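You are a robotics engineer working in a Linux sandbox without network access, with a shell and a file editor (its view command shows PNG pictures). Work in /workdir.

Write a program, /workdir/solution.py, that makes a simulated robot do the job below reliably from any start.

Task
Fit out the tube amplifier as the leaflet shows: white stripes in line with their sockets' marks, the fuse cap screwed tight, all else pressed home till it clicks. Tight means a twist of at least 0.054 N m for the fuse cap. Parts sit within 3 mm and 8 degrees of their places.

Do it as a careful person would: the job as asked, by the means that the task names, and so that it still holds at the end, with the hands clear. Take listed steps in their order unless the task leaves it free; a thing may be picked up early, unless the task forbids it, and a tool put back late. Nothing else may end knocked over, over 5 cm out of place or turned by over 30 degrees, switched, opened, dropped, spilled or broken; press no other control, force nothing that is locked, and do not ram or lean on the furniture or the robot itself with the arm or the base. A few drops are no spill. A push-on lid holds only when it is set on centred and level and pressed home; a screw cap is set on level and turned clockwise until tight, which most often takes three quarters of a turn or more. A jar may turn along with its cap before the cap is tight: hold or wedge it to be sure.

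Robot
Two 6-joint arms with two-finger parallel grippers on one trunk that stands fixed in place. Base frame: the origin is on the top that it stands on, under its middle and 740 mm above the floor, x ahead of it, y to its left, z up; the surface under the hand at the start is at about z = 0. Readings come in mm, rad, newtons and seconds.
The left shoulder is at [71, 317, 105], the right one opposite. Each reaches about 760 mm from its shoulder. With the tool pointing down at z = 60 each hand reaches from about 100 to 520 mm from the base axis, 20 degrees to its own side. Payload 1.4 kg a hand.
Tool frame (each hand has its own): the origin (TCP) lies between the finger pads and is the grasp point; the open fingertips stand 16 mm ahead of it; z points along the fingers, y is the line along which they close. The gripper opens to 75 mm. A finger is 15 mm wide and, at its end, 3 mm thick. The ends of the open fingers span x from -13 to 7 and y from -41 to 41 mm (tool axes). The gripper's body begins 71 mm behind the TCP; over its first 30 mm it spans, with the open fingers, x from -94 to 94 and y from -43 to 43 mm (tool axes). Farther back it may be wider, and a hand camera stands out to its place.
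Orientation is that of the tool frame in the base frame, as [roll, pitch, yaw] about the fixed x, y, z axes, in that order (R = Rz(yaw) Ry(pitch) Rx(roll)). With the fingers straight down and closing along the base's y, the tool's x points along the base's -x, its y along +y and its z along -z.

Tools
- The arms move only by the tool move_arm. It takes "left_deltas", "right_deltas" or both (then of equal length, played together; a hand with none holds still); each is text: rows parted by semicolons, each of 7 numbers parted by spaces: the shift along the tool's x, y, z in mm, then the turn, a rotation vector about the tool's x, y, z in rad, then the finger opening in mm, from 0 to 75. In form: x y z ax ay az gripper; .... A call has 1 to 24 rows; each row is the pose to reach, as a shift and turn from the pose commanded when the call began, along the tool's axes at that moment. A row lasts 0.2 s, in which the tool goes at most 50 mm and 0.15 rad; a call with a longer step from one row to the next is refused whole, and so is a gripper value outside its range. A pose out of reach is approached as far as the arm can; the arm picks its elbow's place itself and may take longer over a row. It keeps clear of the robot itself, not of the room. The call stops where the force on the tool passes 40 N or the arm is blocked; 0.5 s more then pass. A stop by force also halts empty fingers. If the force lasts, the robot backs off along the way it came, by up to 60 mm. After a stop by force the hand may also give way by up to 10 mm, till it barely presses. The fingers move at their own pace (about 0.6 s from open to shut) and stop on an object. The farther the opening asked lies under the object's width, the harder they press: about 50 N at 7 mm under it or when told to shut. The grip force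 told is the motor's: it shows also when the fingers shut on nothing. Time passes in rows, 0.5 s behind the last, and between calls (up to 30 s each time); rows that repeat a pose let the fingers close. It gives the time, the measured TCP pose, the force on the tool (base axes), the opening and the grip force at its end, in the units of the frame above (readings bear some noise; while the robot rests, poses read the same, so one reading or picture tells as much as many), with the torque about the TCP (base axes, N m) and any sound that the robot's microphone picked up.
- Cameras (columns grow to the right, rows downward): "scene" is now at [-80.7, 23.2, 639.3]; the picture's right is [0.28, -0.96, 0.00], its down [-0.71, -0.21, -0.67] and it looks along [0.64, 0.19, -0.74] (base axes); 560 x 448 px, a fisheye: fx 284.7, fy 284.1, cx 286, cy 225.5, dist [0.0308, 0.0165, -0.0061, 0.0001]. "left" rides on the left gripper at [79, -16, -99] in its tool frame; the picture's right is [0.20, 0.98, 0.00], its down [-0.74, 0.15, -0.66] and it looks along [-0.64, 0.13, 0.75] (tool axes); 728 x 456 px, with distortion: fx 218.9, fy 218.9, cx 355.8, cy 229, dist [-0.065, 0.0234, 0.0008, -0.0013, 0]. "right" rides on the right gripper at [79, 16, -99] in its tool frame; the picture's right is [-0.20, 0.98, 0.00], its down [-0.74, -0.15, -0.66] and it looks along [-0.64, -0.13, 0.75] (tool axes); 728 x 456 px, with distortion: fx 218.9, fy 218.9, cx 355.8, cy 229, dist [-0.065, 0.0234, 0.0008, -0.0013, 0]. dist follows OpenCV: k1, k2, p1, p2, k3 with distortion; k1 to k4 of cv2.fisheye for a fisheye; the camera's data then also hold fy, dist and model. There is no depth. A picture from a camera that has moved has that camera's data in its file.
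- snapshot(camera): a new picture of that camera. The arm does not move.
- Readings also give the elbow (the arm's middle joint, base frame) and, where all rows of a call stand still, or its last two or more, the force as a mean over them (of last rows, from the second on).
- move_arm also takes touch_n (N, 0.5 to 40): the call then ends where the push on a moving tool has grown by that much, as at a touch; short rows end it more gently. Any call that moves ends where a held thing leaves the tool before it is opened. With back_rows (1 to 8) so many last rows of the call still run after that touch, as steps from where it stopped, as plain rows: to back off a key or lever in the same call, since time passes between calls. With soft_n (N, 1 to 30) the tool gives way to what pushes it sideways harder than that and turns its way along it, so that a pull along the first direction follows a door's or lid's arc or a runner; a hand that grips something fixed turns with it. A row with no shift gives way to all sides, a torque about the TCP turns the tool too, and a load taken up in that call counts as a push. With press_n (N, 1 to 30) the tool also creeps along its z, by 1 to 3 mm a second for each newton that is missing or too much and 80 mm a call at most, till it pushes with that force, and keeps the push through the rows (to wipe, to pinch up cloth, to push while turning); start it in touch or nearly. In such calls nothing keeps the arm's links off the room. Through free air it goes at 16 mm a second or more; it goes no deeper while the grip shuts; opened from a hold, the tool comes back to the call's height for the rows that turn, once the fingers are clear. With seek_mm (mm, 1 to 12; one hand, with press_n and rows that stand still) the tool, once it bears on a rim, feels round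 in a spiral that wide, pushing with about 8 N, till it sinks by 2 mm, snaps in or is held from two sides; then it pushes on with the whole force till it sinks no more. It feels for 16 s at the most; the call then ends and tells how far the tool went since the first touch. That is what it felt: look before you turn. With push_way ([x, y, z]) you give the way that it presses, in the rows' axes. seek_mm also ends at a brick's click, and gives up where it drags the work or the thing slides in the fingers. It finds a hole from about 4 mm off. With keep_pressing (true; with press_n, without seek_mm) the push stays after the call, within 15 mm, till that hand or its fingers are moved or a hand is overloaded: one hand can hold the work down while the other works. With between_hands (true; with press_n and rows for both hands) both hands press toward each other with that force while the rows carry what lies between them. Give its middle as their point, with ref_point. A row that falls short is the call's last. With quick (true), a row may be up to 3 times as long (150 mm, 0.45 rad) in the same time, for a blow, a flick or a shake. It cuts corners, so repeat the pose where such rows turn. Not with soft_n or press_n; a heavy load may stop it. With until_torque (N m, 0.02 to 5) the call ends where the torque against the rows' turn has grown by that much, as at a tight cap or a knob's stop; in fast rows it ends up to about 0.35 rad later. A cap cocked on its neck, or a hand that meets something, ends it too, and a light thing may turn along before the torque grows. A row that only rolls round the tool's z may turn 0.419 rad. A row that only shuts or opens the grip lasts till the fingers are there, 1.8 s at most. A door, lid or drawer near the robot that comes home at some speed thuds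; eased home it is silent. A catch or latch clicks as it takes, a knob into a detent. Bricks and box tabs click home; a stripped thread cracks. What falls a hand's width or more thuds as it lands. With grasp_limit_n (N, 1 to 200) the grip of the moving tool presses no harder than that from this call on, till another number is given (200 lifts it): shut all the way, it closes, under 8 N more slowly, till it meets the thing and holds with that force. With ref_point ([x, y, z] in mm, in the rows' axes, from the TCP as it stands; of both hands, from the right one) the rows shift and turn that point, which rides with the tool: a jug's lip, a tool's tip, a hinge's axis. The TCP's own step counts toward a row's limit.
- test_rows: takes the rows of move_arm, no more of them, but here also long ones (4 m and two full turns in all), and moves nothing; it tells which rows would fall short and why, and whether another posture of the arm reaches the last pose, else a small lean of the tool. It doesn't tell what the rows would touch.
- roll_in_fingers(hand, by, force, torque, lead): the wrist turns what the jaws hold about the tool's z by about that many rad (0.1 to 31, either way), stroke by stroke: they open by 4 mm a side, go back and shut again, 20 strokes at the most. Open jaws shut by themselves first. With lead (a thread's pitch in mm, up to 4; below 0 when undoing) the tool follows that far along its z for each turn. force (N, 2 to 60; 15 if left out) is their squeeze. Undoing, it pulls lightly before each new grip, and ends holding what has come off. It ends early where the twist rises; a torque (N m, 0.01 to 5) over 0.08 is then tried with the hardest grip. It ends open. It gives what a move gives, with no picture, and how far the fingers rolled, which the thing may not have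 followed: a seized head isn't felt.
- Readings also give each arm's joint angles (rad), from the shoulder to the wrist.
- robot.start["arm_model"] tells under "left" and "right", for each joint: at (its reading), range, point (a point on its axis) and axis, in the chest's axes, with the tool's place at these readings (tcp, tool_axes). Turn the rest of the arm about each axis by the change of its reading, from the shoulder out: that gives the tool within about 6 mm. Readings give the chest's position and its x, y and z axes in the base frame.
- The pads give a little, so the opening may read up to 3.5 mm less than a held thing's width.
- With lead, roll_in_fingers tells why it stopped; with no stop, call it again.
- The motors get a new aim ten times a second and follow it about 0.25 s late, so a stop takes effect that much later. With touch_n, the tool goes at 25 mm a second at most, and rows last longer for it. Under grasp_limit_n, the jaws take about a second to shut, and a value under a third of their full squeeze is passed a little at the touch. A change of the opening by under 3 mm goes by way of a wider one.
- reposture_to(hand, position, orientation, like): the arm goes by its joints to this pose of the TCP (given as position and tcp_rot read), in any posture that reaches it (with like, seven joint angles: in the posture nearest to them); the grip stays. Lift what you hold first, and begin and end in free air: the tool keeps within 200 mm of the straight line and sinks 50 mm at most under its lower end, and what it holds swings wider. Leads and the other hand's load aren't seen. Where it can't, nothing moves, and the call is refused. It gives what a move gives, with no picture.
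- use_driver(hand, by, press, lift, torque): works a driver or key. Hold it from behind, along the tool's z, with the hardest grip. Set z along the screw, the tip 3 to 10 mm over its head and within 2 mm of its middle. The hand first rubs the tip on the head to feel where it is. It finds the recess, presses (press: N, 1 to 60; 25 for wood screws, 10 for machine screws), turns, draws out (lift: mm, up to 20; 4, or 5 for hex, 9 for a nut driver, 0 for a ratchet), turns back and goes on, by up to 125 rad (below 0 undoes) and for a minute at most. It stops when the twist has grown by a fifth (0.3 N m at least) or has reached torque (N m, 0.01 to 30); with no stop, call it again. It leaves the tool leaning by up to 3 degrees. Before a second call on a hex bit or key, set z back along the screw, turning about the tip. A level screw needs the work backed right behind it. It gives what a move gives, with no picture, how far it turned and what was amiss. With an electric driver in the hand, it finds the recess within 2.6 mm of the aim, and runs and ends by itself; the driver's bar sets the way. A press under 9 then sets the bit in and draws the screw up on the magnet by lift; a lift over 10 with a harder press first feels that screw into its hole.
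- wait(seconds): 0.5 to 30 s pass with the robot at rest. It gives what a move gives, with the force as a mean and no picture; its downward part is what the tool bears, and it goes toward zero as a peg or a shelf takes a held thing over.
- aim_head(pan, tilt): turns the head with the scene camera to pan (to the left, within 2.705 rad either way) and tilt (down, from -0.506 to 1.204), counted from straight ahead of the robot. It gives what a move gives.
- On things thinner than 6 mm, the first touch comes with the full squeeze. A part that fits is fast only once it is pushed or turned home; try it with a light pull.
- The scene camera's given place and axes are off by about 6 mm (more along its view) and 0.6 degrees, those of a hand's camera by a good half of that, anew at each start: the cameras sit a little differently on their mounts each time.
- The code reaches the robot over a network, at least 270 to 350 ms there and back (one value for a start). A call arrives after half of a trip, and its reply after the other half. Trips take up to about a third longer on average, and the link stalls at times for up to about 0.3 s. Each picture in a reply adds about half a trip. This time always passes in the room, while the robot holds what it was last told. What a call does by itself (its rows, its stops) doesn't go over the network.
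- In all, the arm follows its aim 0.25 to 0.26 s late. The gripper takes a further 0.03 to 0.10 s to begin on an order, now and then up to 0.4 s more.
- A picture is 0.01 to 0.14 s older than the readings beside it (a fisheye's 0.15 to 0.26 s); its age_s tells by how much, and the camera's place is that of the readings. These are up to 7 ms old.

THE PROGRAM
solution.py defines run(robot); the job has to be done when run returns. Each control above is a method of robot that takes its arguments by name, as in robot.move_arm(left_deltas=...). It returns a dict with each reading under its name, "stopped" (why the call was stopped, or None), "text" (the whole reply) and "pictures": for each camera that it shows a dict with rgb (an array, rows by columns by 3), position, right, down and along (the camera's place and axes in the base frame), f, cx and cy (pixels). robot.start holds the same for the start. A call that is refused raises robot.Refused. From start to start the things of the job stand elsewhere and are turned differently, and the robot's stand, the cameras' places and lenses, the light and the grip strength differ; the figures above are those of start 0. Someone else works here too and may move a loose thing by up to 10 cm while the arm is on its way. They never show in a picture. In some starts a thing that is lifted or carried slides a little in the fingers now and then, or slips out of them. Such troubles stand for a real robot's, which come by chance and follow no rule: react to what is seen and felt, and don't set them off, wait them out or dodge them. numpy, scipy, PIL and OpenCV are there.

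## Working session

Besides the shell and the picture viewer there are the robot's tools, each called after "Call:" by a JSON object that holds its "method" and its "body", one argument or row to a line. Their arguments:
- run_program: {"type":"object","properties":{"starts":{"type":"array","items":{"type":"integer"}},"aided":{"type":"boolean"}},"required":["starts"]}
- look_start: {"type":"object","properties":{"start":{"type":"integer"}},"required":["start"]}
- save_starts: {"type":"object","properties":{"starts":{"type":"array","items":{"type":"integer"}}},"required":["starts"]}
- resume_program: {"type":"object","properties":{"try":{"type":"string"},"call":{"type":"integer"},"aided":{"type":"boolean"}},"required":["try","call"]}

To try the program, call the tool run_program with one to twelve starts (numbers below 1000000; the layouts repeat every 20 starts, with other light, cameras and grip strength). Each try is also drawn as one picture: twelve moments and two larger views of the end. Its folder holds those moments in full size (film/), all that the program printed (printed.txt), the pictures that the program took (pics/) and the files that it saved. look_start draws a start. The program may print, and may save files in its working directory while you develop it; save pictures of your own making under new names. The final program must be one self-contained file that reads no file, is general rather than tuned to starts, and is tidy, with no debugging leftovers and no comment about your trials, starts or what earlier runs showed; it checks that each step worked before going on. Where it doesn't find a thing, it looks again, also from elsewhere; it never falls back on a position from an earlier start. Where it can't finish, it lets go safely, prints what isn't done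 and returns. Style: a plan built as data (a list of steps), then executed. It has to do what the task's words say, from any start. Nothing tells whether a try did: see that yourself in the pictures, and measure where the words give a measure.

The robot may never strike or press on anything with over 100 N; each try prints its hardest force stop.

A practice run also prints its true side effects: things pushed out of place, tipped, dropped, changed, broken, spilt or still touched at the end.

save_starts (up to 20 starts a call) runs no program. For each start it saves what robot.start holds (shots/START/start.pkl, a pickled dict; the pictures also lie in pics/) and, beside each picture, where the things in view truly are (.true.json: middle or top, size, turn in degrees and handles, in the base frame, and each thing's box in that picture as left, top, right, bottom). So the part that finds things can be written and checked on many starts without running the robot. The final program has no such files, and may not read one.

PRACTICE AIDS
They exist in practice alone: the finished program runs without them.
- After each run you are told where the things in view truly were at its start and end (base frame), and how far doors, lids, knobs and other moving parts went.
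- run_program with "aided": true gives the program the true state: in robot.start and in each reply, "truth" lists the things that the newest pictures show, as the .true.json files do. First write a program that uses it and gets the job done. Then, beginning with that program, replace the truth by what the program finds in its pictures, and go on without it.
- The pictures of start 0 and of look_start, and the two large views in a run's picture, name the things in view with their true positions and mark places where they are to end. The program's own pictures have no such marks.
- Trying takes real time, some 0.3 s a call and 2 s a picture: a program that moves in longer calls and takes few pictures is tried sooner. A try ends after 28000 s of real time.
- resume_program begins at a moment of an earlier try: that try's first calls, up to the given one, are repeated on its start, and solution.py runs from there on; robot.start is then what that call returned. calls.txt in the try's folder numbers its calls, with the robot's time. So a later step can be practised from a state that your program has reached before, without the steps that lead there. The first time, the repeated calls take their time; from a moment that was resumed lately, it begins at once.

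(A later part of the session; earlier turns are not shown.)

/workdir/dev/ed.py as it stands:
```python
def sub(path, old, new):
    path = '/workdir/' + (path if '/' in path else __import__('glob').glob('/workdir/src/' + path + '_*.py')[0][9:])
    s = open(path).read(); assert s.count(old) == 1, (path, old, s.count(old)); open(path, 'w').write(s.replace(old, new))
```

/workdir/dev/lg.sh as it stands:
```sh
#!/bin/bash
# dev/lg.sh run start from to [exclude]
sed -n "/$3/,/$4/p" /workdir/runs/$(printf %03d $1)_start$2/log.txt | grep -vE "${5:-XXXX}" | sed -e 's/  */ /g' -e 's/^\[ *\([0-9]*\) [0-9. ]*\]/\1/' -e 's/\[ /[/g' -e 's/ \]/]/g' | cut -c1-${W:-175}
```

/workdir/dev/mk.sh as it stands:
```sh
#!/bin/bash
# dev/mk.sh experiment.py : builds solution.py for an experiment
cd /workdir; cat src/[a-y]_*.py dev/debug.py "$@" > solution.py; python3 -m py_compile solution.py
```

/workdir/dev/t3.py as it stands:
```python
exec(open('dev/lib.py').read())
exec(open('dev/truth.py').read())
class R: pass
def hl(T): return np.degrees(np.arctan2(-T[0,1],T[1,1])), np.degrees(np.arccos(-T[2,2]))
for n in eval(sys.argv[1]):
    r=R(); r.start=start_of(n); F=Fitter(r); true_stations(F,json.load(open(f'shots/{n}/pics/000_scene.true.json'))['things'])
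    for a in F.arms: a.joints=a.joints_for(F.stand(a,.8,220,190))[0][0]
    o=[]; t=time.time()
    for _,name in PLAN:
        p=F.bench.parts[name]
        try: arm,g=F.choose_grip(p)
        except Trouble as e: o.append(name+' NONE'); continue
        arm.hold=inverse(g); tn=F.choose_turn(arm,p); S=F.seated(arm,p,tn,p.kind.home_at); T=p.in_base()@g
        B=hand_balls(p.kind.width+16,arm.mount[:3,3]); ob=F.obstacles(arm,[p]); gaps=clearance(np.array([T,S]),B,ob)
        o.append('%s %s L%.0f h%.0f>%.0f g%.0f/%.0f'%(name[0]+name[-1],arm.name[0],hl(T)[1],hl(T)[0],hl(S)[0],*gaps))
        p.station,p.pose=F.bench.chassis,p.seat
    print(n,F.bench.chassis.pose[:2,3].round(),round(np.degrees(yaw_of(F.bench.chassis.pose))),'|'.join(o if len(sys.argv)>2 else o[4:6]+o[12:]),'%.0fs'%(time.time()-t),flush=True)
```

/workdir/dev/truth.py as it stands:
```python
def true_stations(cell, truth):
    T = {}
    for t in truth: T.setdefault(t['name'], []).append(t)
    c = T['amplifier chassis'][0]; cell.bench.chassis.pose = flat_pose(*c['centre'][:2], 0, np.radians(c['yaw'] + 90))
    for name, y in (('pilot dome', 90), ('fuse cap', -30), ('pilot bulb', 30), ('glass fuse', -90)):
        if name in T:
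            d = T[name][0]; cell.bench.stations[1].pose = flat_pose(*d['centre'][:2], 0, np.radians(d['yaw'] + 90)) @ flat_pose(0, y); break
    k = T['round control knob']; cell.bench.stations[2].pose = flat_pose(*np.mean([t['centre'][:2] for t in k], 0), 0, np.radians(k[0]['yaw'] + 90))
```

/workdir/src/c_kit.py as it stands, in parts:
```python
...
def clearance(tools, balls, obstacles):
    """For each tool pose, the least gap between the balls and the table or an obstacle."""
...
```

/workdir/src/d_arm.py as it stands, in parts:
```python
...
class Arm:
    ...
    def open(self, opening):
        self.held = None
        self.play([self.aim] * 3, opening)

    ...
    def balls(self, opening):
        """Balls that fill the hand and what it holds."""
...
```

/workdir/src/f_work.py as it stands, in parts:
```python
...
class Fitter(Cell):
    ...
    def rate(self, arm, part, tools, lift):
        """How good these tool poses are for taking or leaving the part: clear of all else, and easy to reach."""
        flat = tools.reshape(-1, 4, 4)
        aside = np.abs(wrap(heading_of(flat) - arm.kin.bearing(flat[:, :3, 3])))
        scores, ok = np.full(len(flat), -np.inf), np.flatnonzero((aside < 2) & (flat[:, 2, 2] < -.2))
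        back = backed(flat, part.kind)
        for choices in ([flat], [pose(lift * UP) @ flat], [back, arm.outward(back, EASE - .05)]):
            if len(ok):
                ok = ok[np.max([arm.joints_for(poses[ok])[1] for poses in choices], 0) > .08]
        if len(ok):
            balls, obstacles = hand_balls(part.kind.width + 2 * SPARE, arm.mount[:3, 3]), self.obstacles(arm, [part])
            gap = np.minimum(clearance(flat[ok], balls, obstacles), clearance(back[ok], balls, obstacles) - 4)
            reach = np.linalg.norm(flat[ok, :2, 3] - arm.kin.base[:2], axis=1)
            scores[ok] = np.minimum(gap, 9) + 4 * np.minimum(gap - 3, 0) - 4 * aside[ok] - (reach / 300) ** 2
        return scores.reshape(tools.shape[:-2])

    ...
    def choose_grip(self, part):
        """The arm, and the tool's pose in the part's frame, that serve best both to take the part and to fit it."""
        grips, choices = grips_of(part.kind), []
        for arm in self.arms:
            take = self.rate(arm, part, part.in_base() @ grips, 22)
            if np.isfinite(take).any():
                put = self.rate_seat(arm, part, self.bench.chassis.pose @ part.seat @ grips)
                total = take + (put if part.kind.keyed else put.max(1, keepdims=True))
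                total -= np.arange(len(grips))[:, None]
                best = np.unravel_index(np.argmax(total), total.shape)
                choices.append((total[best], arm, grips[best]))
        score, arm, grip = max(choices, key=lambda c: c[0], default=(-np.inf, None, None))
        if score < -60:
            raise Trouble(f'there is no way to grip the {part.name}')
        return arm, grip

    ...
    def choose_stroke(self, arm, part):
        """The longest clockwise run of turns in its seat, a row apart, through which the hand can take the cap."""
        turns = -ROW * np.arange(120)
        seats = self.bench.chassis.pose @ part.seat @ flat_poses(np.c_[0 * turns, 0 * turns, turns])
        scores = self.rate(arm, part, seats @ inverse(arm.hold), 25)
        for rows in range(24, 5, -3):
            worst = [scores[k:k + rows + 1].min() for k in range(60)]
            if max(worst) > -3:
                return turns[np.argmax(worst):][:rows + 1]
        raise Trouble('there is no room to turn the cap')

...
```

```bash
cd /workdir && python3 - <<'E'
exec(open('/workdir/dev/ed.py').read())
sub('f','''            gap = np.minimum(clearance(flat[ok], balls, obstacles), clearance(back[ok], balls, obstacles) - 4)
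''','''            tips, rest = balls[balls[:, 2] > -12], balls[balls[:, 2] <= -12]
            gaps = np.array([clearance(flat[ok], tips, obstacles) + 3,
                             np.minimum(clearance(flat[ok], rest, obstacles), clearance(back[ok], balls, obstacles) - 2)])
''')
sub('f','''np.minimum(gap, 9) + 4 * np.minimum(gap - 3, 0) - 4 * aside[ok] - (reach / 300) ** 2''','''(np.minimum(gaps - 12, 0) + 4 * np.minimum(gaps - 6, 0)).sum(0) - 4 * aside[ok] - (reach / 300) ** 2''')
sub('f','if max(worst) > -3:','if max(worst) > -14:')
sub('f','if score < -60:','if score < -90:')
sub('dev/t3.py',"gaps=clearance(np.array([T,S]),B,ob)","gaps=clearance(np.array([T,S]),B[B[:,2]<=-12],ob)")
E
export OMP_NUM_THREADS=1; (python3 dev/t3.py "range(0,20,4)" all > v/p0.txt &  python3 dev/t3.py "range(1,20,4)" all > v/p1.txt; wait); cat v/p0.txt v/p1.txt | sort -n; python3 dev/dry.py "[3]"
```

```text
0 [326. 152.] 0 bb l L0 h37>-30 g12/29|fe l L0 h57>-10 g35/30|de l L0 h17>-30 g15/20|fp l L0 h37>-10 g13/27|k1 l L20 h-48>-40 g15/18|k2 r L5 h82>60 g17/18|s1 l L5 h17>-30 g13/35|s2 l L15 h37>-0 g15/12|s3 l L15 h47>-0 g16/12|s1 l L5 h17>-30 g21/14|s2 l L5 h27>-90 g16/13|s3 l L5 h37>-0 g61/7|rr l L30 h-23>-50 g12/18|cr l L45 h-58>-0 g13/12|o1 r L15 h82>30 g15/46|o2 r L20 h17>50 g71/11 8s
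1 [300. 167.] -6 bb l L0 h59>-26 g15/28|fe l L0 h59>-6 g36/30|de l L5 h29>-26 g12/20|fp l L0 h69>-6 g13/27|k1 l L15 h-89>-36 g17/19|k2 r L5 h91>64 g17/20|s1 l L0 h59>-26 g14/38|s2 l L15 h39>-6 g16/12|s3 l L15 h49>-6 g18/12|s1 l L5 h19>-26 g16/12|s2 l L5 h29>-96 g12/13|s3 l L5 h39>-6 g61/7|rr l L25 h-14>-56 g11/20|cr l L45 h-49>-6 g13/12|o1 r L10 h91>24 g13/43|o2 r L20 h26>44 g71/11 8s
4 [374. 175.] -16 bb l L0 h43>-16 g12/28|fe l L0 h53>4 g31/30|de l L0 h23>-16 g15/20|fp l L0 h43>4 g13/27|k1 l L20 h-85>-26 g15/19|k2 r L25 h15>64 g13/24|s1 l L5 h23>-16 g13/31|s2 l L15 h33>-16 g17/12|s3 l L15 h43>-16 g15/12|s1 l L5 h23>-16 g21/13|s2 l L15 h33>34 g19/13|s3 l L5 h43>-16 g61/7|rr l L25 h-20>-66 g11/20|cr l L45 h-55>-16 g13/12|o1 r L20 h95>24 g12/47|o2 l L55 h-60>-46 g43/12 8s
5 [361. 188.] -1 bb l L0 h34>-11 g14/28|fe l L0 h54>-1 g31/30|de l L0 h24>-11 g15/20|fp l L0 h44>-1 g13/27|k1 l L20 h-83>-31 g15/16|k2 r L25 h7>59 g13/26|s1 l L5 h24>-21 g13/37|s2 l L15 h34>-1 g17/12|s3 l L15 h44>-1 g15/12|s1 l L5 h24>-21 g21/12|s2 l L5 h34>-91 g16/13|s3 l L5 h34>-1 g61/7|rr l L30 h-18>-51 g12/18|cr l L45 h-53>-1 g13/12|o1 r L20 h97>39 g12/47|o2 l L50 h-68>-41 g54/14 8s
8 [309. 158.] -2 bb l L0 h37>-22 g12/28|fe l L0 h57>-12 g35/30|de l L5 h37>-22 g12/20|fp l L0 h37>-12 g13/27|k1 l L10 h-96>-42 g17/24|k2 r L5 h84>68 g17/20|s1 l L5 h17>-32 g13/35|s2 l L15 h37>-2 g15/12|s3 l L15 h47>-2 g16/12|s1 l L5 h27>-32 g16/14|s2 l L0 h27>-92 g14/15|s3 l L5 h37>-2 g61/7|rr l L20 h-21>-52 g10/22|cr l L45 h-56>-2 g13/12|o1 r L10 h84>28 g13/43|o2 r L20 h19>48 g71/11 8s
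9 [309. 174.] -17 bb l L0 h40>-17 g12/28|fe l L0 h60>3 g35/30|de l L0 h20>-17 g15/20|fp l L0 h40>3 g13/27|k1 l L15 h-96>-37 g17/18|k2 r L10 h74>63 g14/27|s1 l L5 h20>-27 g13/37|s2 l L15 h40>-17 g15/12|s3 l L15 h50>-17 g16/12|s1 l L5 h20>-27 g21/12|s2 l L0 h30>-107 g14/15|s3 l L0 h40>103 g61/12|rr l L20 h-21>-67 g10/22|cr l L45 h-56>-17 g13/12|o1 r L15 h84>13 g15/46|o2 r L25 h29>43 g70/11 8s
12 [327. 175.] 9 bb l L0 h40>-21 g12/29|fe l L0 h50>-11 g31/30|de l L0 h20>-21 g15/20|fp l L0 h40>-11 g13/27|k1 r L15 h14>69 g13/18|k2 r L25 h4>59 g17/28|s1 l L5 h20>-21 g13/35|s2 l L15 h40>9 g15/12|s3 l L15 h40>9 g15/12|s1 l L5 h20>-21 g21/14|s2 l L0 h30>-81 g14/15|s3 l L5 h40>-1 g61/7|rr l L35 h-11>-41 g13/16|cr l L45 h-46>9 g13/12|o1 r L15 h94>39 g15/46|o2 l L50 h-61>-31 g55/14 7s
13 [344. 152.] 2 bb l L0 h30>-28 g14/29|fe l L0 h50>-8 g31/30|de l L0 h10>-28 g14/20|fp l L0 h40>-8 g13/27|k1 r L15 h8>62 g13/18|k2 r L5 h-92>62 g16/18|s1 l L0 h-0>-28 g17/36|s2 l L15 h30>2 g17/12|s3 l L15 h40>2 g15/12|s1 l L5 h10>-28 g23/14|s2 l L5 h20>-88 g21/13|s3 l L5 h30>2 g61/7|rr l L40 h-27>-58 g15/11|cr l L45 h-52>2 g13/12|o1 r L15 h88>32 g15/46|o2 r L20 h23>52 g71/11 7s
16 [348. 158.] -17 bb l L0 h40>-17 g12/28|fe l L0 h50>-7 g31/30|de l L0 h20>-17 g15/20|fp l L0 h40>-7 g13/27|k1 l L20 h-77>-37 g15/17|k2 r L25 h13>63 g13/24|s1 l L5 h20>-27 g13/37|s2 l L15 h40>-17 g15/12|s3 l L15 h40>-17 g15/12|s1 l L5 h20>-27 g21/12|s2 l L15 h30>33 g19/13|s3 l L5 h40>-17 g61/7|rr l L25 h-12>-67 g11/20|cr l L45 h-47>-17 g13/12|o1 r L15 h93>13 g15/46|o2 r L25 h38>43 g70/11 7s
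17 [301. 163.] -24 bb l L0 h43>-24 g12/28|fe l L0 h63>-4 g35/30|de l L0 h23>-24 g15/20|fp l L0 h43>-4 g13/27|k1 l L20 h-81>-34 g15/19|k2 r L5 h89>66 g17/28|s1 l L5 h23>-24 g13/31|s2 l L15 h43>-24 g15/12|s3 l L15 h53>-24 g16/12|s1 l L5 h23>-24 g21/13|s2 l L15 h33>26 g19/13|s3 l L0 h43>96 g61/12|rr l L30 h-16>-74 g12/18|cr l L45 h-51>-24 g13/12|o1 r L15 h89>6 g15/46|o2 r L20 h24>26 g71/11 7s
3 ok sim 863 calls 332 pics 107 worst gap (1.7, 'fuse cap', ['<module>', 'screw_on', 'turn_cap']) cpu 13
```

```bash
cd /workdir && dev/mk.sh
```

```text
(no output)
```

Call:
{"method": "run_program", "body": {
  "starts": [20,21,22,23,24,25,26,27],
  "aided": true
}}

```text
start 20: the program ran to its end; ended at 1176 s after 549 calls; force stops 0; side effects: none; picture: runs/018_start20/film.png
truly, at the start (base frame, mm): amplifier chassis middle [326.0, 152.0, 54.0], turned -90.0 degrees; glass fuse middle [273.0, 583.0, 24.0], turned -93.0 degrees; pilot bulb middle [267.0, 463.0, 22.0], turned -93.0 degrees; fuse cap middle [270.0, 523.0, 20.0], turned -93.0 degrees; pilot dome middle [263.0, 403.0, 27.0], turned -93.0 degrees; round control knob middle [274.0, -190.0, 18.0], turned -98.0 degrees; round control knob middle [262.0, -269.0, 18.0], turned -98.0 degrees; small tube middle [342.0, 559.0, 38.0], turned -93.0 degrees; small tube middle [338.0, 489.0, 38.0], turned -93.0 degrees; small tube middle [334.0, 419.0, 38.0], turned -93.0 degrees; tube shield middle [412.0, 555.0, 38.0], turned -93.0 degrees; tube shield middle [408.0, 485.0, 38.0], turned -93.0 degrees; tube shield middle [404.0, 415.0, 38.0], turned -93.0 degrees; rectifier tube middle [365.0, -157.0, 54.0], turned -63.0 degrees; can capacitor middle [356.0, -217.0, 54.0], turned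 -148.0 degrees; output tube middle [348.0, -271.0, 64.0], turned -123.0 degrees
truly, at the end (base frame, mm): amplifier chassis middle [326.0, 152.0, 54.0], turned -90.0 degrees; fuse cap middle [265.0, 262.0, 72.0], turned -66.0 degrees; pilot dome middle [265.0, 197.0, 65.0], turned -130.0 degrees; round control knob middle [265.0, 132.0, 59.0], turned -91.0 degrees; round control knob middle [264.0, 72.0, 59.0], turned -120.0 degrees; tube shield middle [316.0, 267.0, 76.0], turned -130.0 degrees; tube shield middle [316.0, 215.0, 76.0], turned 160.0 degrees; tube shield middle [316.0, 163.0, 76.0], turned -140.0 degrees; rectifier tube middle [379.0, 182.0, 91.0], turned -90.0 degrees; can capacitor middle [379.0, 122.0, 91.0], turned -91.0 degrees; output tube middle [322.0, 107.0, 101.0], turned -90.0 degrees; output tube middle [313.0, 44.0, 101.0], turned -91.0 degrees; amplifier parts board middle [368.0, 487.0, 10.0], turned -93.0 degrees; amplifier parts board middle [352.0, -241.0, 11.0], turned -98.0 degrees; toaster browning dial middle [130.0, 832.0, 38.0], turned to 100.0 degrees (shut 0.0, open 250.0); toaster cancel button middle [70.0, 835.0, 38.0], slid to -0.0 (shut 0.0, open 2.0)
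truly, parts that move: toaster browning dial turns from 0 (shut) to 250 (open) degrees: 100 at the start, 100 to 100 on the way, 100 at the end; toaster cancel button slides from 0 (shut) to 2 (open) mm: -0 at the start, -0 to -0 on the way, -0 at the end
The amplifier is fitted out.
ended at 549 1175.6

start 21: the program ran to its end; ended at 710 s after 315 calls; force stops 0; side effects: none; picture: runs/018_start21/film.png
truly, at the start (base frame, mm): amplifier chassis middle [300.0, 167.0, 54.0], turned -96.0 degrees; glass fuse middle [238.0, 585.0, 24.0], turned -101.0 degrees; pilot bulb middle [215.0, 467.0, 22.0], turned -101.0 degrees; fuse cap middle [227.0, 526.0, 20.0], turned -101.0 degrees; pilot dome middle [204.0, 408.0, 27.0], turned -101.0 degrees; round control knob middle [212.0, -194.0, 18.0], turned -89.0 degrees; round control knob middle [214.0, -274.0, 18.0], turned -89.0 degrees; small tube middle [303.0, 552.0, 38.0], turned -101.0 degrees; small tube middle [290.0, 483.0, 38.0], turned -101.0 degrees; small tube middle [276.0, 415.0, 38.0], turned -101.0 degrees; tube shield middle [372.0, 539.0, 38.0], turned -101.0 degrees; tube shield middle [358.0, 470.0, 38.0], turned -101.0 degrees; tube shield middle [345.0, 401.0, 38.0], turned -101.0 degrees; rectifier tube middle [297.0, -148.0, 54.0], turned -54.0 degrees; can capacitor middle [298.0, -208.0, 54.0], turned -139.0 degrees; output tube middle [298.0, -263.0, 64.0], turned -114.0 degrees
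truly, at the end (base frame, mm): amplifier chassis middle [300.0, 167.0, 54.0], turned -96.0 degrees; glass fuse middle [238.0, 585.0, 24.0], turned -118.0 degrees; fuse cap middle [227.0, 526.0, 20.0], turned -101.0 degrees; pilot dome middle [204.0, 408.0, 27.0], turned -101.0 degrees; round control knob middle [212.0, -194.0, 18.0], turned -89.0 degrees; round control knob middle [214.0, -274.0, 18.0], turned -89.0 degrees; small tube middle [303.0, 552.0, 38.0], turned -101.0 degrees; small tube middle [290.0, 483.0, 38.0], turned -101.0 degrees; small tube middle [276.0, 415.0, 38.0], turned -101.0 degrees; tube shield middle [372.0, 539.0, 38.0], turned -101.0 degrees; tube shield middle [358.0, 470.0, 38.0], turned -101.0 degrees; tube shield middle [345.0, 401.0, 38.0], turned -101.0 degrees; rectifier tube middle [297.0, -148.0, 54.0], turned -54.0 degrees; can capacitor middle [298.0, -208.0, 54.0], turned -139.0 degrees; output tube middle [298.0, -263.0, 64.0], turned -114.0 degrees; output tube middle [299.0, -318.0, 64.0], turned -29.0 degrees
fuse: the fuse does not go home
fuse: the fuse does not go home
fuse: the fuse does not go home
Giving up: the fuse does not go home
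Not done: fuse, dome, fuse cap, knob 1, knob 2, small tube 1, small tube 2, small tube 3, shield 1, shield 2, shield 3, rectifier, capacitor, output tube 1, output tube 2
ended at 315 709.6

start 22: the program ran to its end; ended at 1075 s after 511 calls; force stops 0; side effects: none; picture: runs/018_start22/film.png
truly, at the start (base frame, mm): amplifier chassis middle [315.0, 152.0, 54.0], turned -80.0 degrees; glass fuse middle [201.0, 570.0, 24.0], turned -89.0 degrees; pilot bulb middle [203.0, 450.0, 22.0], turned -89.0 degrees; fuse cap middle [202.0, 510.0, 20.0], turned -89.0 degrees; pilot dome middle [204.0, 390.0, 27.0], turned -89.0 degrees; round control knob middle [211.0, -193.0, 18.0], turned -89.0 degrees; round control knob middle [212.0, -273.0, 18.0], turned -89.0 degrees; small tube middle [272.0, 551.0, 38.0], turned -89.0 degrees; small tube middle [273.0, 481.0, 38.0], turned -89.0 degrees; small tube middle [274.0, 411.0, 38.0], turned -89.0 degrees; tube shield middle [342.0, 552.0, 38.0], turned -89.0 degrees; tube shield middle [343.0, 482.0, 38.0], turned -89.0 degrees; tube shield middle [344.0, 412.0, 38.0], turned -89.0 degrees; rectifier tube middle [295.0, -147.0, 54.0], turned -54.0 degrees; can capacitor middle [296.0, -207.0, 54.0], turned -139.0 degrees; output tube middle [297.0, -262.0, 64.0], turned -114.0 degrees
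truly, at the end (base frame, mm): amplifier chassis middle [315.0, 152.0, 54.0], turned -80.0 degrees; fuse cap middle [236.0, 250.0, 72.0], turned -74.0 degrees; pilot dome middle [247.0, 186.0, 65.0], turned -143.0 degrees; round control knob middle [258.0, 122.0, 59.0], turned -40.0 degrees; round control knob middle [269.0, 62.0, 59.0], turned -120.0 degrees; tube shield middle [285.0, 263.0, 76.0], turned 150.0 degrees; tube shield middle [294.0, 212.0, 76.0], turned 160.0 degrees; tube shield middle [303.0, 161.0, 76.0], turned -141.0 degrees; rectifier tube middle [362.0, 191.0, 91.0], turned -80.0 degrees; can capacitor middle [373.0, 132.0, 91.0], turned -80.0 degrees; output tube middle [319.0, 107.0, 101.0], turned -80.0 degrees; output tube middle [322.0, 43.0, 101.0], turned -82.0 degrees; amplifier parts board middle [303.0, 482.0, 10.0], turned -89.0 degrees; amplifier parts board middle [296.0, -232.0, 11.0], turned -89.0 degrees; toaster browning dial middle [80.0, 832.0, 38.0], turned to 100.0 degrees (shut 0.0, open 250.0)
truly, parts that move: toaster browning dial turns from 0 (shut) to 250 (open) degrees: 100 at the start, 100 to 100 on the way, 100 at the end
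The amplifier is fitted out.
ended at 511 1074.8

start 23: the program ran to its end; ended at 734 s after 329 calls; force stops 0; side effects: none; picture: runs/018_start23/film.png
truly, at the start (base frame, mm): amplifier chassis middle [374.0, 175.0, 54.0], turned -77.0 degrees; glass fuse middle [269.0, 581.0, 24.0], turned -92.0 degrees; fuse cap middle [267.0, 521.0, 20.0], turned -92.0 degrees; pilot dome middle [263.0, 401.0, 27.0], turned -92.0 degrees; round control knob middle [269.0, -191.0, 18.0], turned -89.0 degrees; round control knob middle [270.0, -271.0, 18.0], turned -89.0 degrees; small tube middle [338.0, 559.0, 38.0], turned -92.0 degrees; small tube middle [336.0, 489.0, 38.0], turned -92.0 degrees; small tube middle [334.0, 419.0, 38.0], turned -92.0 degrees; tube shield middle [408.0, 557.0, 38.0], turned -92.0 degrees; tube shield middle [406.0, 487.0, 38.0], turned -92.0 degrees; tube shield middle [404.0, 417.0, 38.0], turned -92.0 degrees; rectifier tube middle [354.0, -145.0, 54.0], turned -54.0 degrees; can capacitor middle [354.0, -205.0, 54.0], turned -139.0 degrees; output tube middle [355.0, -260.0, 64.0], turned -114.0 degrees; output tube middle [355.0, -315.0, 64.0], turned -29.0 degrees
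truly, at the end (base frame, mm): amplifier chassis middle [374.0, 175.0, 54.0], turned -77.0 degrees; glass fuse middle [269.0, 581.0, 24.0], turned -92.0 degrees; pilot bulb middle [253.0, 460.0, 21.0], turned -80.0 degrees; fuse cap middle [267.0, 521.0, 20.0], turned -92.0 degrees; pilot dome middle [263.0, 401.0, 27.0], turned -92.0 degrees; round control knob middle [269.0, -191.0, 18.0], turned -89.0 degrees; round control knob middle [270.0, -271.0, 18.0], turned -89.0 degrees; small tube middle [338.0, 559.0, 38.0], turned -92.0 degrees; small tube middle [336.0, 489.0, 38.0], turned -92.0 degrees; small tube middle [333.0, 419.0, 38.0], turned -92.0 degrees; tube shield middle [408.0, 557.0, 38.0], turned -92.0 degrees; tube shield middle [406.0, 487.0, 38.0], turned -92.0 degrees; tube shield middle [403.0, 417.0, 38.0], turned -92.0 degrees; rectifier tube middle [354.0, -145.0, 54.0], turned -54.0 degrees; can capacitor middle [354.0, -205.0, 54.0], turned -139.0 degrees; output tube middle [355.0, -260.0, 64.0], turned -114.0 degrees
bulb: the bulb does not go home
bulb: the bulb does not go home
bulb: the bulb does not go home
Giving up: the bulb does not go home
Not done: bulb, fuse, dome, fuse cap, knob 1, knob 2, small tube 1, small tube 2, small tube 3, shield 1, shield 2, shield 3, rectifier, capacitor, output tube 1, output tube 2
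ended at 329 733.4

start 24: the program ran to its end; ended at 1098 s after 505 calls; force stops 0; side effects: none; picture: runs/018_start24/film.png
truly, at the start (base frame, mm): amplifier chassis middle [374.0, 175.0, 54.0], turned -106.0 degrees; glass fuse middle [257.0, 583.0, 24.0], turned -87.0 degrees; pilot bulb middle [263.0, 463.0, 22.0], turned -87.0 degrees; fuse cap middle [260.0, 523.0, 20.0], turned -87.0 degrees; pilot dome middle [266.0, 403.0, 27.0], turned -87.0 degrees; round control knob middle [268.0, -178.0, 18.0], turned -95.0 degrees; round control knob middle [261.0, -257.0, 18.0], turned -95.0 degrees; small tube middle [328.0, 566.0, 38.0], turned -87.0 degrees; small tube middle [331.0, 496.0, 38.0], turned -87.0 degrees; small tube middle [335.0, 426.0, 38.0], turned -87.0 degrees; tube shield middle [398.0, 570.0, 38.0], turned -87.0 degrees; tube shield middle [401.0, 500.0, 38.0], turned -87.0 degrees; tube shield middle [405.0, 430.0, 38.0], turned -87.0 degrees; rectifier tube middle [357.0, -141.0, 54.0], turned -60.0 degrees; can capacitor middle [352.0, -201.0, 54.0], turned -145.0 degrees; output tube middle [346.0, -255.0, 64.0], turned -120.0 degrees
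truly, at the end (base frame, mm): amplifier chassis middle [374.0, 175.0, 54.0], turned -106.0 degrees; fuse cap middle [346.0, 298.0, 72.0], turned -58.0 degrees; pilot dome middle [328.0, 236.0, 65.0], turned -126.0 degrees; round control knob middle [310.0, 173.0, 59.0], turned -36.0 degrees; round control knob middle [294.0, 115.0, 59.0], turned -106.0 degrees; tube shield middle [397.0, 289.0, 76.0], turned -56.0 degrees; tube shield middle [382.0, 239.0, 76.0], turned -86.0 degrees; tube shield middle [368.0, 189.0, 76.0], turned -127.0 degrees; rectifier tube middle [434.0, 190.0, 91.0], turned -106.0 degrees; can capacitor middle [418.0, 132.0, 91.0], turned -106.0 degrees; output tube middle [358.0, 133.0, 101.0], turned -107.0 degrees; output tube middle [333.0, 75.0, 101.0], turned -106.0 degrees; amplifier parts board middle [361.0, 498.0, 10.0], turned -87.0 degrees; amplifier parts board middle [349.0, -226.0, 11.0], turned -95.0 degrees; toaster browning dial middle [130.0, 832.0, 38.0], turned to 100.0 degrees (shut 0.0, open 250.0)
truly, parts that move: toaster browning dial turns from 0 (shut) to 250 (open) degrees: 100 at the start, 100 to 100 on the way, 100 at the end
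The amplifier is fitted out.
ended at 505 1097.6

start 25: the program ran to its end; ended at 463 s after 231 calls; force stops 0; side effects: none; picture: runs/018_start25/film.png
truly, at the start (base frame, mm): amplifier chassis middle [361.0, 188.0, 54.0], turned -91.0 degrees; glass fuse middle [252.0, 577.0, 24.0], turned -86.0 degrees; pilot bulb middle [260.0, 457.0, 22.0], turned -86.0 degrees; fuse cap middle [256.0, 517.0, 20.0], turned -86.0 degrees; pilot dome middle [265.0, 397.0, 27.0], turned -86.0 degrees; round control knob middle [258.0, -189.0, 18.0], turned -93.0 degrees; round control knob middle [255.0, -269.0, 18.0], turned -93.0 degrees; small tube middle [323.0, 562.0, 38.0], turned -86.0 degrees; small tube middle [328.0, 492.0, 38.0], turned -86.0 degrees; small tube middle [333.0, 422.0, 38.0], turned -86.0 degrees; tube shield middle [393.0, 567.0, 38.0], turned -86.0 degrees; tube shield middle [398.0, 497.0, 38.0], turned -86.0 degrees; tube shield middle [403.0, 427.0, 38.0], turned -86.0 degrees; rectifier tube middle [345.0, -148.0, 54.0], turned -58.0 degrees; can capacitor middle [342.0, -208.0, 54.0], turned -143.0 degrees; output tube middle [340.0, -263.0, 64.0], turned -118.0 degrees
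truly, at the end (base frame, mm): amplifier chassis middle [361.0, 188.0, 54.0], turned -91.0 degrees; fuse cap middle [302.0, 299.0, 72.0], turned -60.0 degrees; pilot dome middle [301.0, 234.0, 65.0], turned -131.0 degrees; round control knob middle [300.0, 169.0, 59.0], turned -41.0 degrees; round control knob middle [255.0, -269.0, 18.0], turned -93.0 degrees; small tube middle [323.0, 562.0, 38.0], turned -86.0 degrees; small tube middle [328.0, 492.0, 38.0], turned -86.0 degrees; small tube middle [333.0, 422.0, 38.0], turned -86.0 degrees; tube shield middle [393.0, 567.0, 38.0], turned -86.0 degrees; tube shield middle [398.0, 497.0, 38.0], turned -86.0 degrees; tube shield middle [403.0, 427.0, 38.0], turned -86.0 degrees; rectifier tube middle [345.0, -148.0, 54.0], turned -58.0 degrees; can capacitor middle [342.0, -208.0, 54.0], turned -143.0 degrees; output tube middle [340.0, -263.0, 64.0], turned -118.0 degrees; output tube middle [337.0, -318.0, 64.0], turned -33.0 degrees; amplifier parts board middle [358.0, 494.0, 10.0], turned -86.0 degrees
knob 2: right hand out of reach, approached as far as the arm can
knob 2: right hand out of reach, approached as far as the arm can
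knob 2: right hand out of reach, approached as far as the arm can
Giving up: right hand out of reach, approached as far as the arm can
Not done: knob 2, small tube 1, small tube 2, small tube 3, shield 1, shield 2, shield 3, rectifier, capacitor, output tube 1, output tube 2
ended at 231 462.4

start 26: the program ran to its end; ended at 490 s after 243 calls; force stops 0; side effects: none; picture: runs/018_start26/film.png
truly, at the start (base frame, mm): amplifier chassis middle [353.0, 154.0, 54.0], turned -96.0 degrees; glass fuse middle [260.0, 530.0, 24.0], turned -90.0 degrees; pilot bulb middle [260.0, 410.0, 22.0], turned -90.0 degrees; fuse cap middle [260.0, 470.0, 20.0], turned -90.0 degrees; pilot dome middle [260.0, 350.0, 27.0], turned -90.0 degrees; round control knob middle [260.0, -258.0, 18.0], turned -94.0 degrees; round control knob middle [254.0, -337.0, 18.0], turned -94.0 degrees; small tube middle [330.0, 510.0, 38.0], turned -90.0 degrees; small tube middle [330.0, 440.0, 38.0], turned -90.0 degrees; small tube middle [330.0, 370.0, 38.0], turned -90.0 degrees; tube shield middle [400.0, 510.0, 38.0], turned -90.0 degrees; tube shield middle [400.0, 440.0, 38.0], turned -90.0 degrees; tube shield middle [400.0, 370.0, 38.0], turned -90.0 degrees; rectifier tube middle [348.0, -219.0, 54.0], turned -59.0 degrees; can capacitor middle [344.0, -279.0, 54.0], turned -144.0 degrees; output tube middle [339.0, -334.0, 64.0], turned -119.0 degrees
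truly, at the end (base frame, mm): amplifier chassis middle [353.0, 154.0, 54.0], turned -96.0 degrees; fuse cap middle [303.0, 270.0, 72.0], turned -65.0 degrees; pilot dome middle [297.0, 205.0, 65.0], turned -126.0 degrees; round control knob middle [261.0, -258.0, 18.0], turned -95.0 degrees; round control knob middle [254.0, -337.0, 18.0], turned -94.0 degrees; small tube middle [330.0, 510.0, 38.0], turned -90.0 degrees; small tube middle [330.0, 440.0, 38.0], turned -90.0 degrees; small tube middle [330.0, 370.0, 38.0], turned -90.0 degrees; tube shield middle [400.0, 510.0, 38.0], turned -90.0 degrees; tube shield middle [400.0, 440.0, 38.0], turned -90.0 degrees; tube shield middle [400.0, 370.0, 38.0], turned -90.0 degrees; rectifier tube middle [348.0, -219.0, 54.0], turned -59.0 degrees; can capacitor middle [343.0, -279.0, 54.0], turned -143.0 degrees; output tube middle [339.0, -334.0, 64.0], turned -119.0 degrees; output tube middle [335.0, -389.0, 64.0], turned -34.0 degrees; amplifier parts board middle [360.0, 440.0, 10.0], turned -90.0 degrees
knob 1: a place is out of the right hand's reach
knob 1: a place is out of the right hand's reach
knob 1: a place is out of the right hand's reach
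Giving up: a place is out of the right hand's reach
Not done: knob 1, knob 2, small tube 1, small tube 2, small tube 3, shield 1, shield 2, shield 3, rectifier, capacitor, output tube 1, output tube 2
ended at 243 489.9

start 27: the program ran to its end; ended at 475 s after 237 calls; force stops 0; side effects: none; picture: runs/018_start27/film.png
truly, at the start (base frame, mm): amplifier chassis middle [331.0, 179.0, 54.0], turned -86.0 degrees; glass fuse middle [250.0, 583.0, 24.0], turned -89.0 degrees; fuse cap middle [251.0, 523.0, 20.0], turned -89.0 degrees; pilot dome middle [252.0, 403.0, 27.0], turned -89.0 degrees; round control knob middle [253.0, -204.0, 18.0], turned -94.0 degrees; round control knob middle [248.0, -284.0, 18.0], turned -94.0 degrees; small tube middle [320.0, 564.0, 38.0], turned -89.0 degrees; small tube middle [321.0, 494.0, 38.0], turned -89.0 degrees; small tube middle [322.0, 424.0, 38.0], turned -89.0 degrees; tube shield middle [390.0, 564.0, 38.0], turned -89.0 degrees; tube shield middle [391.0, 494.0, 38.0], turned -89.0 degrees; tube shield middle [392.0, 424.0, 38.0], turned -89.0 degrees; rectifier tube middle [341.0, -165.0, 54.0], turned -59.0 degrees; can capacitor middle [337.0, -225.0, 54.0], turned -144.0 degrees; output tube middle [333.0, -280.0, 64.0], turned -119.0 degrees; output tube middle [329.0, -334.0, 64.0], turned -34.0 degrees
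truly, at the end (base frame, mm): amplifier chassis middle [331.0, 179.0, 54.0], turned -86.0 degrees; fuse cap middle [264.0, 285.0, 72.0], turned -62.0 degrees; pilot dome middle [268.0, 220.0, 65.0], turned -137.0 degrees; round control knob middle [272.0, 155.0, 59.0], turned -36.0 degrees; round control knob middle [248.0, -284.0, 18.0], turned -94.0 degrees; small tube middle [320.0, 564.0, 38.0], turned -89.0 degrees; small tube middle [321.0, 494.0, 38.0], turned -89.0 degrees; small tube middle [322.0, 424.0, 38.0], turned -89.0 degrees; tube shield middle [390.0, 564.0, 38.0], turned -89.0 degrees; tube shield middle [391.0, 494.0, 38.0], turned -89.0 degrees; tube shield middle [392.0, 424.0, 38.0], turned -89.0 degrees; rectifier tube middle [341.0, -165.0, 54.0], turned -59.0 degrees; can capacitor middle [337.0, -224.0, 54.0], turned -147.0 degrees; output tube middle [333.0, -280.0, 64.0], turned -119.0 degrees; output tube middle [329.0, -334.0, 64.0], turned -34.0 degrees; amplifier parts board middle [351.0, 494.0, 10.0], turned -89.0 degrees
knob 1: a place is out of the right hand's reach
knob 2: right hand out of reach, approached as far as the arm can
knob 2: right hand out of reach, approached as far as the arm can
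knob 2: right hand out of reach, approached as far as the arm can
Giving up: right hand out of reach, approached as far as the arm can
Not done: knob 2, small tube 1, small tube 2, small tube 3, shield 1, shield 2, shield 3, rectifier, capacitor, output tube 1, output tube 2
ended at 237 474.7
```

```bash
cd /workdir; dev/lg.sh 18 21 "TAKE fuse" "RECOVER" "fit_part|travel" | sed -e 's/ sag .*//' | head -48; echo; dev/lg.sh 18 23 "TAKE bulb" "RECOVER" "fit_part|travel" | sed -e 's/ sag .*//' | head -44
```

```text
30 TAKE fuse
33 sight left left tray fresh support 0.69 n 799 [-0.51 -1.8 0.93 0.58 0.2 0.15]
34 approach miss [0.61 -1.11 0.96]
35 sight left left tray support 0.68 n 735 [0.06 0.6 0.21 0.01 0.06 -0.15]
36 shut: width 5.4 force 14.2
37 sight left left tray support 0.67 n 733 [0. 0.1 0.15 -0.04 0. 0.]
38 INSERT fuse
40 sight left chassis fresh support 0.73 n 1053 [0.31 -0.59 -1.2 -0.5 -0.08 -0.01]
40 hold step [0. 0. 0. 0. 0. 0.] foot [-0.83 1.93 36.73] | truth glass fuse minus mine [0.71 0.29 -0.48] tilt 0/0.3 yaw -71/-69
41 approach miss [-0.47 0.38 -1.37]
42 sight left chassis support 0.74 n 1011 [-0.05 -0.24 0.16 0.01 0.03 0.09]
42 hold step [0. 0. 0. 0. 0. 0.] foot [-0.53 0.24 22.47] | truth glass fuse minus mine [0.64 -0.02 -0.22] tilt 0/0.3 yaw -72/-70
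43 rows 5 foot [-0.48 0.06 16.64 -0.48 0.46 -70.09] F [0.7, 0.2, 1.1] Tz 0.0 w 5.4
44 rows 5 foot [-0.14 0.18 12.54 -0.34 0.26 -70.09] F [0.0, 0.0, 1.0] Tz 0.01 w 5.4
45 rows 5 foot [-0.14 -0.3 9.05 -0.42 0.13 -69.98] F [0.8, 0.2, 0.5] Tz -0.02 w 5.4
46 rows 5 foot [0.17 0.55 5.45 -0.34 0.03 -69.92] F [-0.7, 0.3, 0.9] Tz -0.01 w 5.4
47 rows 5 foot [0.09 0.16 2.55 -0.22 -0.03 -69.92] F [-0.7, -0.6, 1.5] Tz 0.03 w 5.4
48 rows 5 foot [0.17 0.37 2.45 -0.22 -0.03 -69.92] F [-0.1, -0.1, 4.0] Tz -0.03 w 5.4
49 rows 14 foot [0.33 0.11 2.37 -0.18 -0.3 -69.81] F [0.0, -0.4, 6.0] Tz -0.02 w 5.4
50 rows 14 foot [0.42 0.22 2.17 -0.18 -0.3 -69.81] F [-0.5, -0.7, 9.0] Tz 0.0 w 5.4
51 rows 14 foot [0.4 0.43 2.07 -0.18 -0.3 -69.69] F [0.7, -0.5, 12.4] Tz 0.01 w 5.4
52 rows 14 foot [0.36 0.15 1.66 -0.2 -0.17 -69.92] F [0.7, -0.3, 16.1] Tz -0.02 w 5.4
52 SINK fuse False
55 sight left chassis support 0.72 n 1027 [-0.33 -0.07 0.05 0.07 -0.04 -0.02]
55 hold step [0. 0. 0. 0. 0. 0.] foot [0.38 -0.17 26.88] | truth glass fuse minus mine [0.85 0.35 -0.63] tilt 1/0.4 yaw -72/-70
58 approach miss [-0.32 0.44 -0.48]
59 sight left chassis support 0.72 n 1015 [0.21 -0.61 -0.05 -0.15 -0.01 0.23]
59 hold step [0. 0. 0. 0. 0. 0.] foot [-0.68 -0.07 23.57] | truth glass fuse minus mine [0.77 0.29 -0.32] tilt 0/0.3 yaw -72/-70
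60 rows 5 foot [-0.06 -0.3 17.68 0.03 0.09 -70.07] F [-0.1, -0.1, 0.2] Tz 0.0 w 5.4
61 rows 5 foot [0.53 -0.35 14.78 0.1 -0.01 -70.18] F [0.4, -0.4, 1.0] Tz 0.01 w 5.4
62 rows 5 foot [0.5 -0.26 12.18 0.17 -0.11 -70.18] F [0.4, -0.2, 0.3] Tz -0.07 w 5.4
63 rows 5 foot [0.43 -0.37 9.18 0.17 -0.11 -70.18] F [-1.2, 0.1, 0.7] Tz 0.0 w 5.4
64 rows 5 foot [0.63 0.07 6.16 0.1 -0.01 -70.18] F [-0.3, 0.0, 1.5] Tz 0.01 w 5.4
65 rows 5 foot [0.14 0.11 2.75 0.1 -0.01 -70.18] F [0.6, 0.2, 0.0] Tz 0.02 w 5.4
66 rows 5 foot [0.4 0.23 2.26 0.17 -0.11 -70.18] F [0.8, -1.3, 4.8] Tz -0.02 w 5.4
67 rows 14 foot [0.58 -0.26 2.38 0.05 -0.28 -70.18] F [-0.7, -0.6, 6.2] Tz -0.02 w 5.4
68 rows 14 foot [0.52 -0.26 2.27 -0.02 -0.18 -70.18] F [-0.4, -0.1, 8.0] Tz -0.02 w 5.4
69 rows 14 foot [0.58 -0.15 2.08 0.05 -0.27 -70.07] F [-0.5, 0.1, 11.7] Tz 0.0 w 5.4
70 rows 14 foot [0.66 -0.32 1.99 0.02 -0.45 -70.07] F [0.6, -0.2, 15.9] Tz 0.0 w 5.4
70 SINK fuse False
73 sight left chassis support 0.73 n 1028 [-0.08 0.98 0.32 0.08 -0.03 -0.29]
73 hold step [0. 0. 0. 0. 0. 0.] foot [-0.31 -0.12 27.64] | truth glass fuse minus mine [0.6 0.18 -0.39] tilt 1/0.6 yaw -72/-70
75 approach miss [-0.3 -0.3 -1.26]
76 sight left chassis support 0.73 n 1017 [0.2 -0.56 -0.45 -0.03 -0.09 0.18]
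76 hold step [0. 0. 0. 0. 0. 0.] foot [1.14 -0.87 23.18] | truth glass fuse minus mine [1.04 0.23 -0.93] tilt 0/0.2 yaw -72/-70
77 approach miss [-0.14 -0.02 -0.62]
78 sight left chassis support 0.73 n 1020 [0.18 -0.22 0.2 -0.04 0.15 0.08]
78 hold step [0. 0. 0. 0. 0. 0.] foot [1.16 -0.21 23.18] | truth glass fuse minus mine [0.97 -0.41 -0.93] tilt 0/0.4 yaw -72/-70

13 TAKE bulb
15 sight left left tray fresh support 0.73 n 913 [-0.63 -2.07 -0.43 0.39 0.32 0.11]
16 approach miss [-0.39 0.48 -0.01]
17 sight left left tray support 0.70 n 757 [0.31 -1.62 0.01 -0.01 0.04 0.21]
18 approach miss [-0.2 0.13 -1.64]
19 shut: width 10.1 force 19.9
20 sight left left tray support 0.71 n 766 [-0.57 -0.1 0.13 0.06 0.01 -0.14]
21 INSERT bulb
23 sight left chassis fresh support 0.75 n 734 [-1.21 1.51 -0.99 -0.35 0.18 -0.23]
23 hold step [0. 0. 0. 0. 0. 0.] foot [3.44 0.1 27.96] | truth pilot bulb minus mine [-0.48 -0.03 0.04] tilt 1/0.4 yaw -76/-80
24 approach miss [0.16 0.52 -0.23]
25 sight left chassis support 0.73 n 669 [-0.24 -1.27 0. -0.03 -0.04 0.23]
25 hold step [0. 0. 0. 0. 0. 0.] foot [-0.28 -0.69 13.37] | truth pilot bulb minus mine [0.04 0.42 0.63] tilt 1/0.2 yaw -77/-80
26 rows 5 foot [0.14 0.1 6.16 -0.08 0.48 -80.22] F [-2.3, 1.4, 0.4] Tz 0.04 w 10.1
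27 rows 5 foot [0.22 -0.42 3.14 0.05 0.24 -80.22] F [0.1, -0.5, 0.3] Tz 0.02 w 10.1
28 rows 5 foot [0.41 -0.05 1.53 0.05 0.24 -80.22] F [-0.4, -0.1, 2.3] Tz -0.01 w 10.1
29 rows 5 foot [0.43 0.04 1.43 0.05 0.24 -80.22] F [-0.5, 0.6, 3.0] Tz 0.01 w 10.1
30 rows 14 foot [0.68 0.01 1.22 0.06 -0.2 -80.16] F [1.3, -1.9, 6.6] Tz 0.01 w 10.1
31 rows 14 foot [0.36 -0.42 1.13 -0.07 0.05 -80.1] F [-0.3, 0.1, 7.1] Tz 0.0 w 10.1
32 rows 14 foot [0.6 -0.16 0.52 -0.06 -0.45 -80.16] F [0.0, -0.7, 10.5] Tz 0.02 w 10.1
33 rows 14 foot [0.61 -0.2 0.02 -0. -0.2 -80.16] F [0.3, -1.0, 15.0] Tz -0.04 w 10.1
33 SINK bulb False
36 sight left chassis support 0.73 n 691 [-0.14 0.14 0.37 -0.05 0.05 0.05]
36 hold step [0. 0. 0. 0. 0. 0.] foot [0.71 -0.54 16.6] | truth pilot bulb minus mine [0.04 -0. 0.4] tilt 1/0.4 yaw -77/-80
38 approach miss [0.39 -0.16 1.5]
39 sight left chassis support 0.73 n 683 [0.17 -0.5 -0.35 0.03 0.03 0.09]
39 hold step [0. 0. 0. 0. 0. 0.] foot [-0.06 -0.61 15.45] | truth pilot bulb minus mine [-0.19 0.32 0.55] tilt 1/0.2 yaw -77/-80
40 rows 5 foot [-0.16 0.25 7.64 0.08 0.08 -80.07] F [0.8, 0.6, 0.3] Tz 0.01 w 10.1
41 rows 5 foot [0.38 0.15 4.32 0.08 0.2 -80.07] F [-0.2, 0.6, 0.2] Tz 0.01 w 10.1
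42 rows 5 foot [0.3 0.27 1.61 0.08 0.2 -80.07] F [1.2, -1.0, 2.8] Tz -0.01 w 10.1
43 rows 5 foot [0.43 0.22 1.51 0.08 0.08 -80.07] F [-0.5, 0.2, 1.7] Tz 0.0 w 10.1
44 rows 14 foot [0.42 0.16 1.21 -0.04 0.01 -80.07] F [-0.2, -0.5, 6.7] Tz -0.02 w 10.1
45 rows 14 foot [0.45 0.11 1.11 0.02 0.2 -80.07] F [0.6, -1.5, 6.5] Tz 0.0 w 10.1
46 rows 14 foot [0.3 0.09 0.61 -0.04 0.01 -80.07] F [-1.1, -1.2, 10.7] Tz -0.01 w 10.1
47 rows 14 foot [0.07 -0.39 0.31 -0.1 0.01 -80.07] F [-0.6, -1.3, 14.5] Tz 0.03 w 10.1
47 SINK bulb False
50 sight left chassis support 0.72 n 697 [-0.2 0.85 0.13 -0.04 -0.01 -0.22]
50 hold step [0. 0. 0. 0. 0. 0.] foot [0.93 -0.35 17.42] | truth pilot bulb minus mine [0.04 0.8 -0.42] tilt 1/0.3 yaw -77/-80
53 approach miss [-0.75 0.2 -0.89]
54 sight left chassis support 0.72 n 671 [0.16 -0.62 -0.25 0.01 -0.1 0.08]
54 hold step [0. 0. 0. 0. 0. 0.] foot [0.13 -1.06 12.96] | truth pilot bulb minus mine [-0.4 0.83 0.04] tilt 1/0.1 yaw -77/-80
55 approach miss [-0.47 0.01 0.16]
56 sight left chassis support 0.72 n 677 [0.14 -0.22 0.25 0.03 -0.05 0.12]
56 hold step [0. 0. 0. 0. 0. 0.] foot [0.62 -1.05 13.51] | truth pilot bulb minus mine [0.08 0.57 0.49] tilt 1/0.0 yaw -77/-80
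```

```bash
cd /workdir && W=230 dev/lg.sh 18 25 "TAKE knob 2" "RECOVER" "fit_part" | head -9; echo; W=230 dev/lg.sh 18 26 "TAKE knob 1" "RECOVER" "fit_part" | head -18; echo;  W=230 dev/lg.sh 18 27 "TAKE knob 2" "RECOVER" "fit_part" | head -7
```

```text
215 TAKE knob 2
215 travel left [213. 458. 190.] heading 46 lean 6
217 travel right [230. -269. 55.] heading 9 lean 25
218 <move_arm> None | right hand out of reach, approached as far as the arm can: row 8 (row 8: the arm would meet the robot's body; short by 17.0 mm and 0.07 rad)
218 TROUBLE in play : right hand out of reach, approached as far as the arm can
218 TROUBLE in travel : right hand out of reach, approached as far as the arm can
218 TROUBLE in take : right hand out of reach, approached as far as the arm can
218 RECOVER knob 2 right hand out of reach, approached as far as the arm can
221 TAKE knob 2

200 TAKE knob 1
200 travel left [213. 458. 190.] heading 46 lean 10
202 travel right [254. -257. 56.] heading 7 lean 15
204 sight right right tray fresh support 0.67 n 779 [0.34 -0.99 -1.44 -0.24 -0.42 0.35]
205 approach miss [-0.55 -0. -1.19] sag [-1.04 -1.97 -1.46 1.3 -0.84 0.13]
206 sight right right tray support 0.65 n 715 [0.04 0.49 0.05 0.01 -0.03 -0.21]
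207 shut: width 26.0 force 21.1
208 sight right right tray support 0.68 n 684 [-0.32 -0.63 -0.41 0.03 -0.05 0.24]
209 INSERT knob 1
209 travel right [295. 141. 97.] heading 65 lean 17
211 sight right chassis fresh support 0.73 n 749 [4.39 2.3 2.36 -0.04 0.62 0.22]
211 hold step [-0.05 0.06 -0.04 -0.07 0.6 -0.] foot [-3.35 -0.93 25.57] | truth round control knob minus mine [-0.74 0.27 -0.72] tilt 2/1.0 yaw 59/60
214 approach miss [-0.18 -0.16 -0.54] sag [0.4 8.15 -14.65 7.71 0.04 1.8]
215 sight right chassis support 0.72 n 732 [-0.11 1.92 0.35 -0.03 -0.07 -0.26]
215 hold step [0.16 0.03 -0.14 0.18 -1.37 -0.] foot [-1.83 0.9 15.31] | truth round control knob minus mine [-0.46 0.74 -0.46] tilt 1/1.6 yaw 60/60
215 TROUBLE in approach : a place is out of the right hand's reach
215 TROUBLE in insert : a place is out of the right hand's reach
215 RECOVER knob 1 a place is out of the right hand's reach

223 TAKE knob 2
223 travel right [239. -285. 55.] heading 6 lean 25
224 <move_arm> None | right hand out of reach, approached as far as the arm can: row 19 (row 19: the arm would meet the robot's body; short by 28.0 mm and 0.0 rad)
224 TROUBLE in play : right hand out of reach, approached as far as the arm can
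224 TROUBLE in travel : right hand out of reach, approached as far as the arm can
224 TROUBLE in take : right hand out of reach, approached as far as the arm can
224 RECOVER knob 2 right hand out of reach, approached as far as the arm can
```

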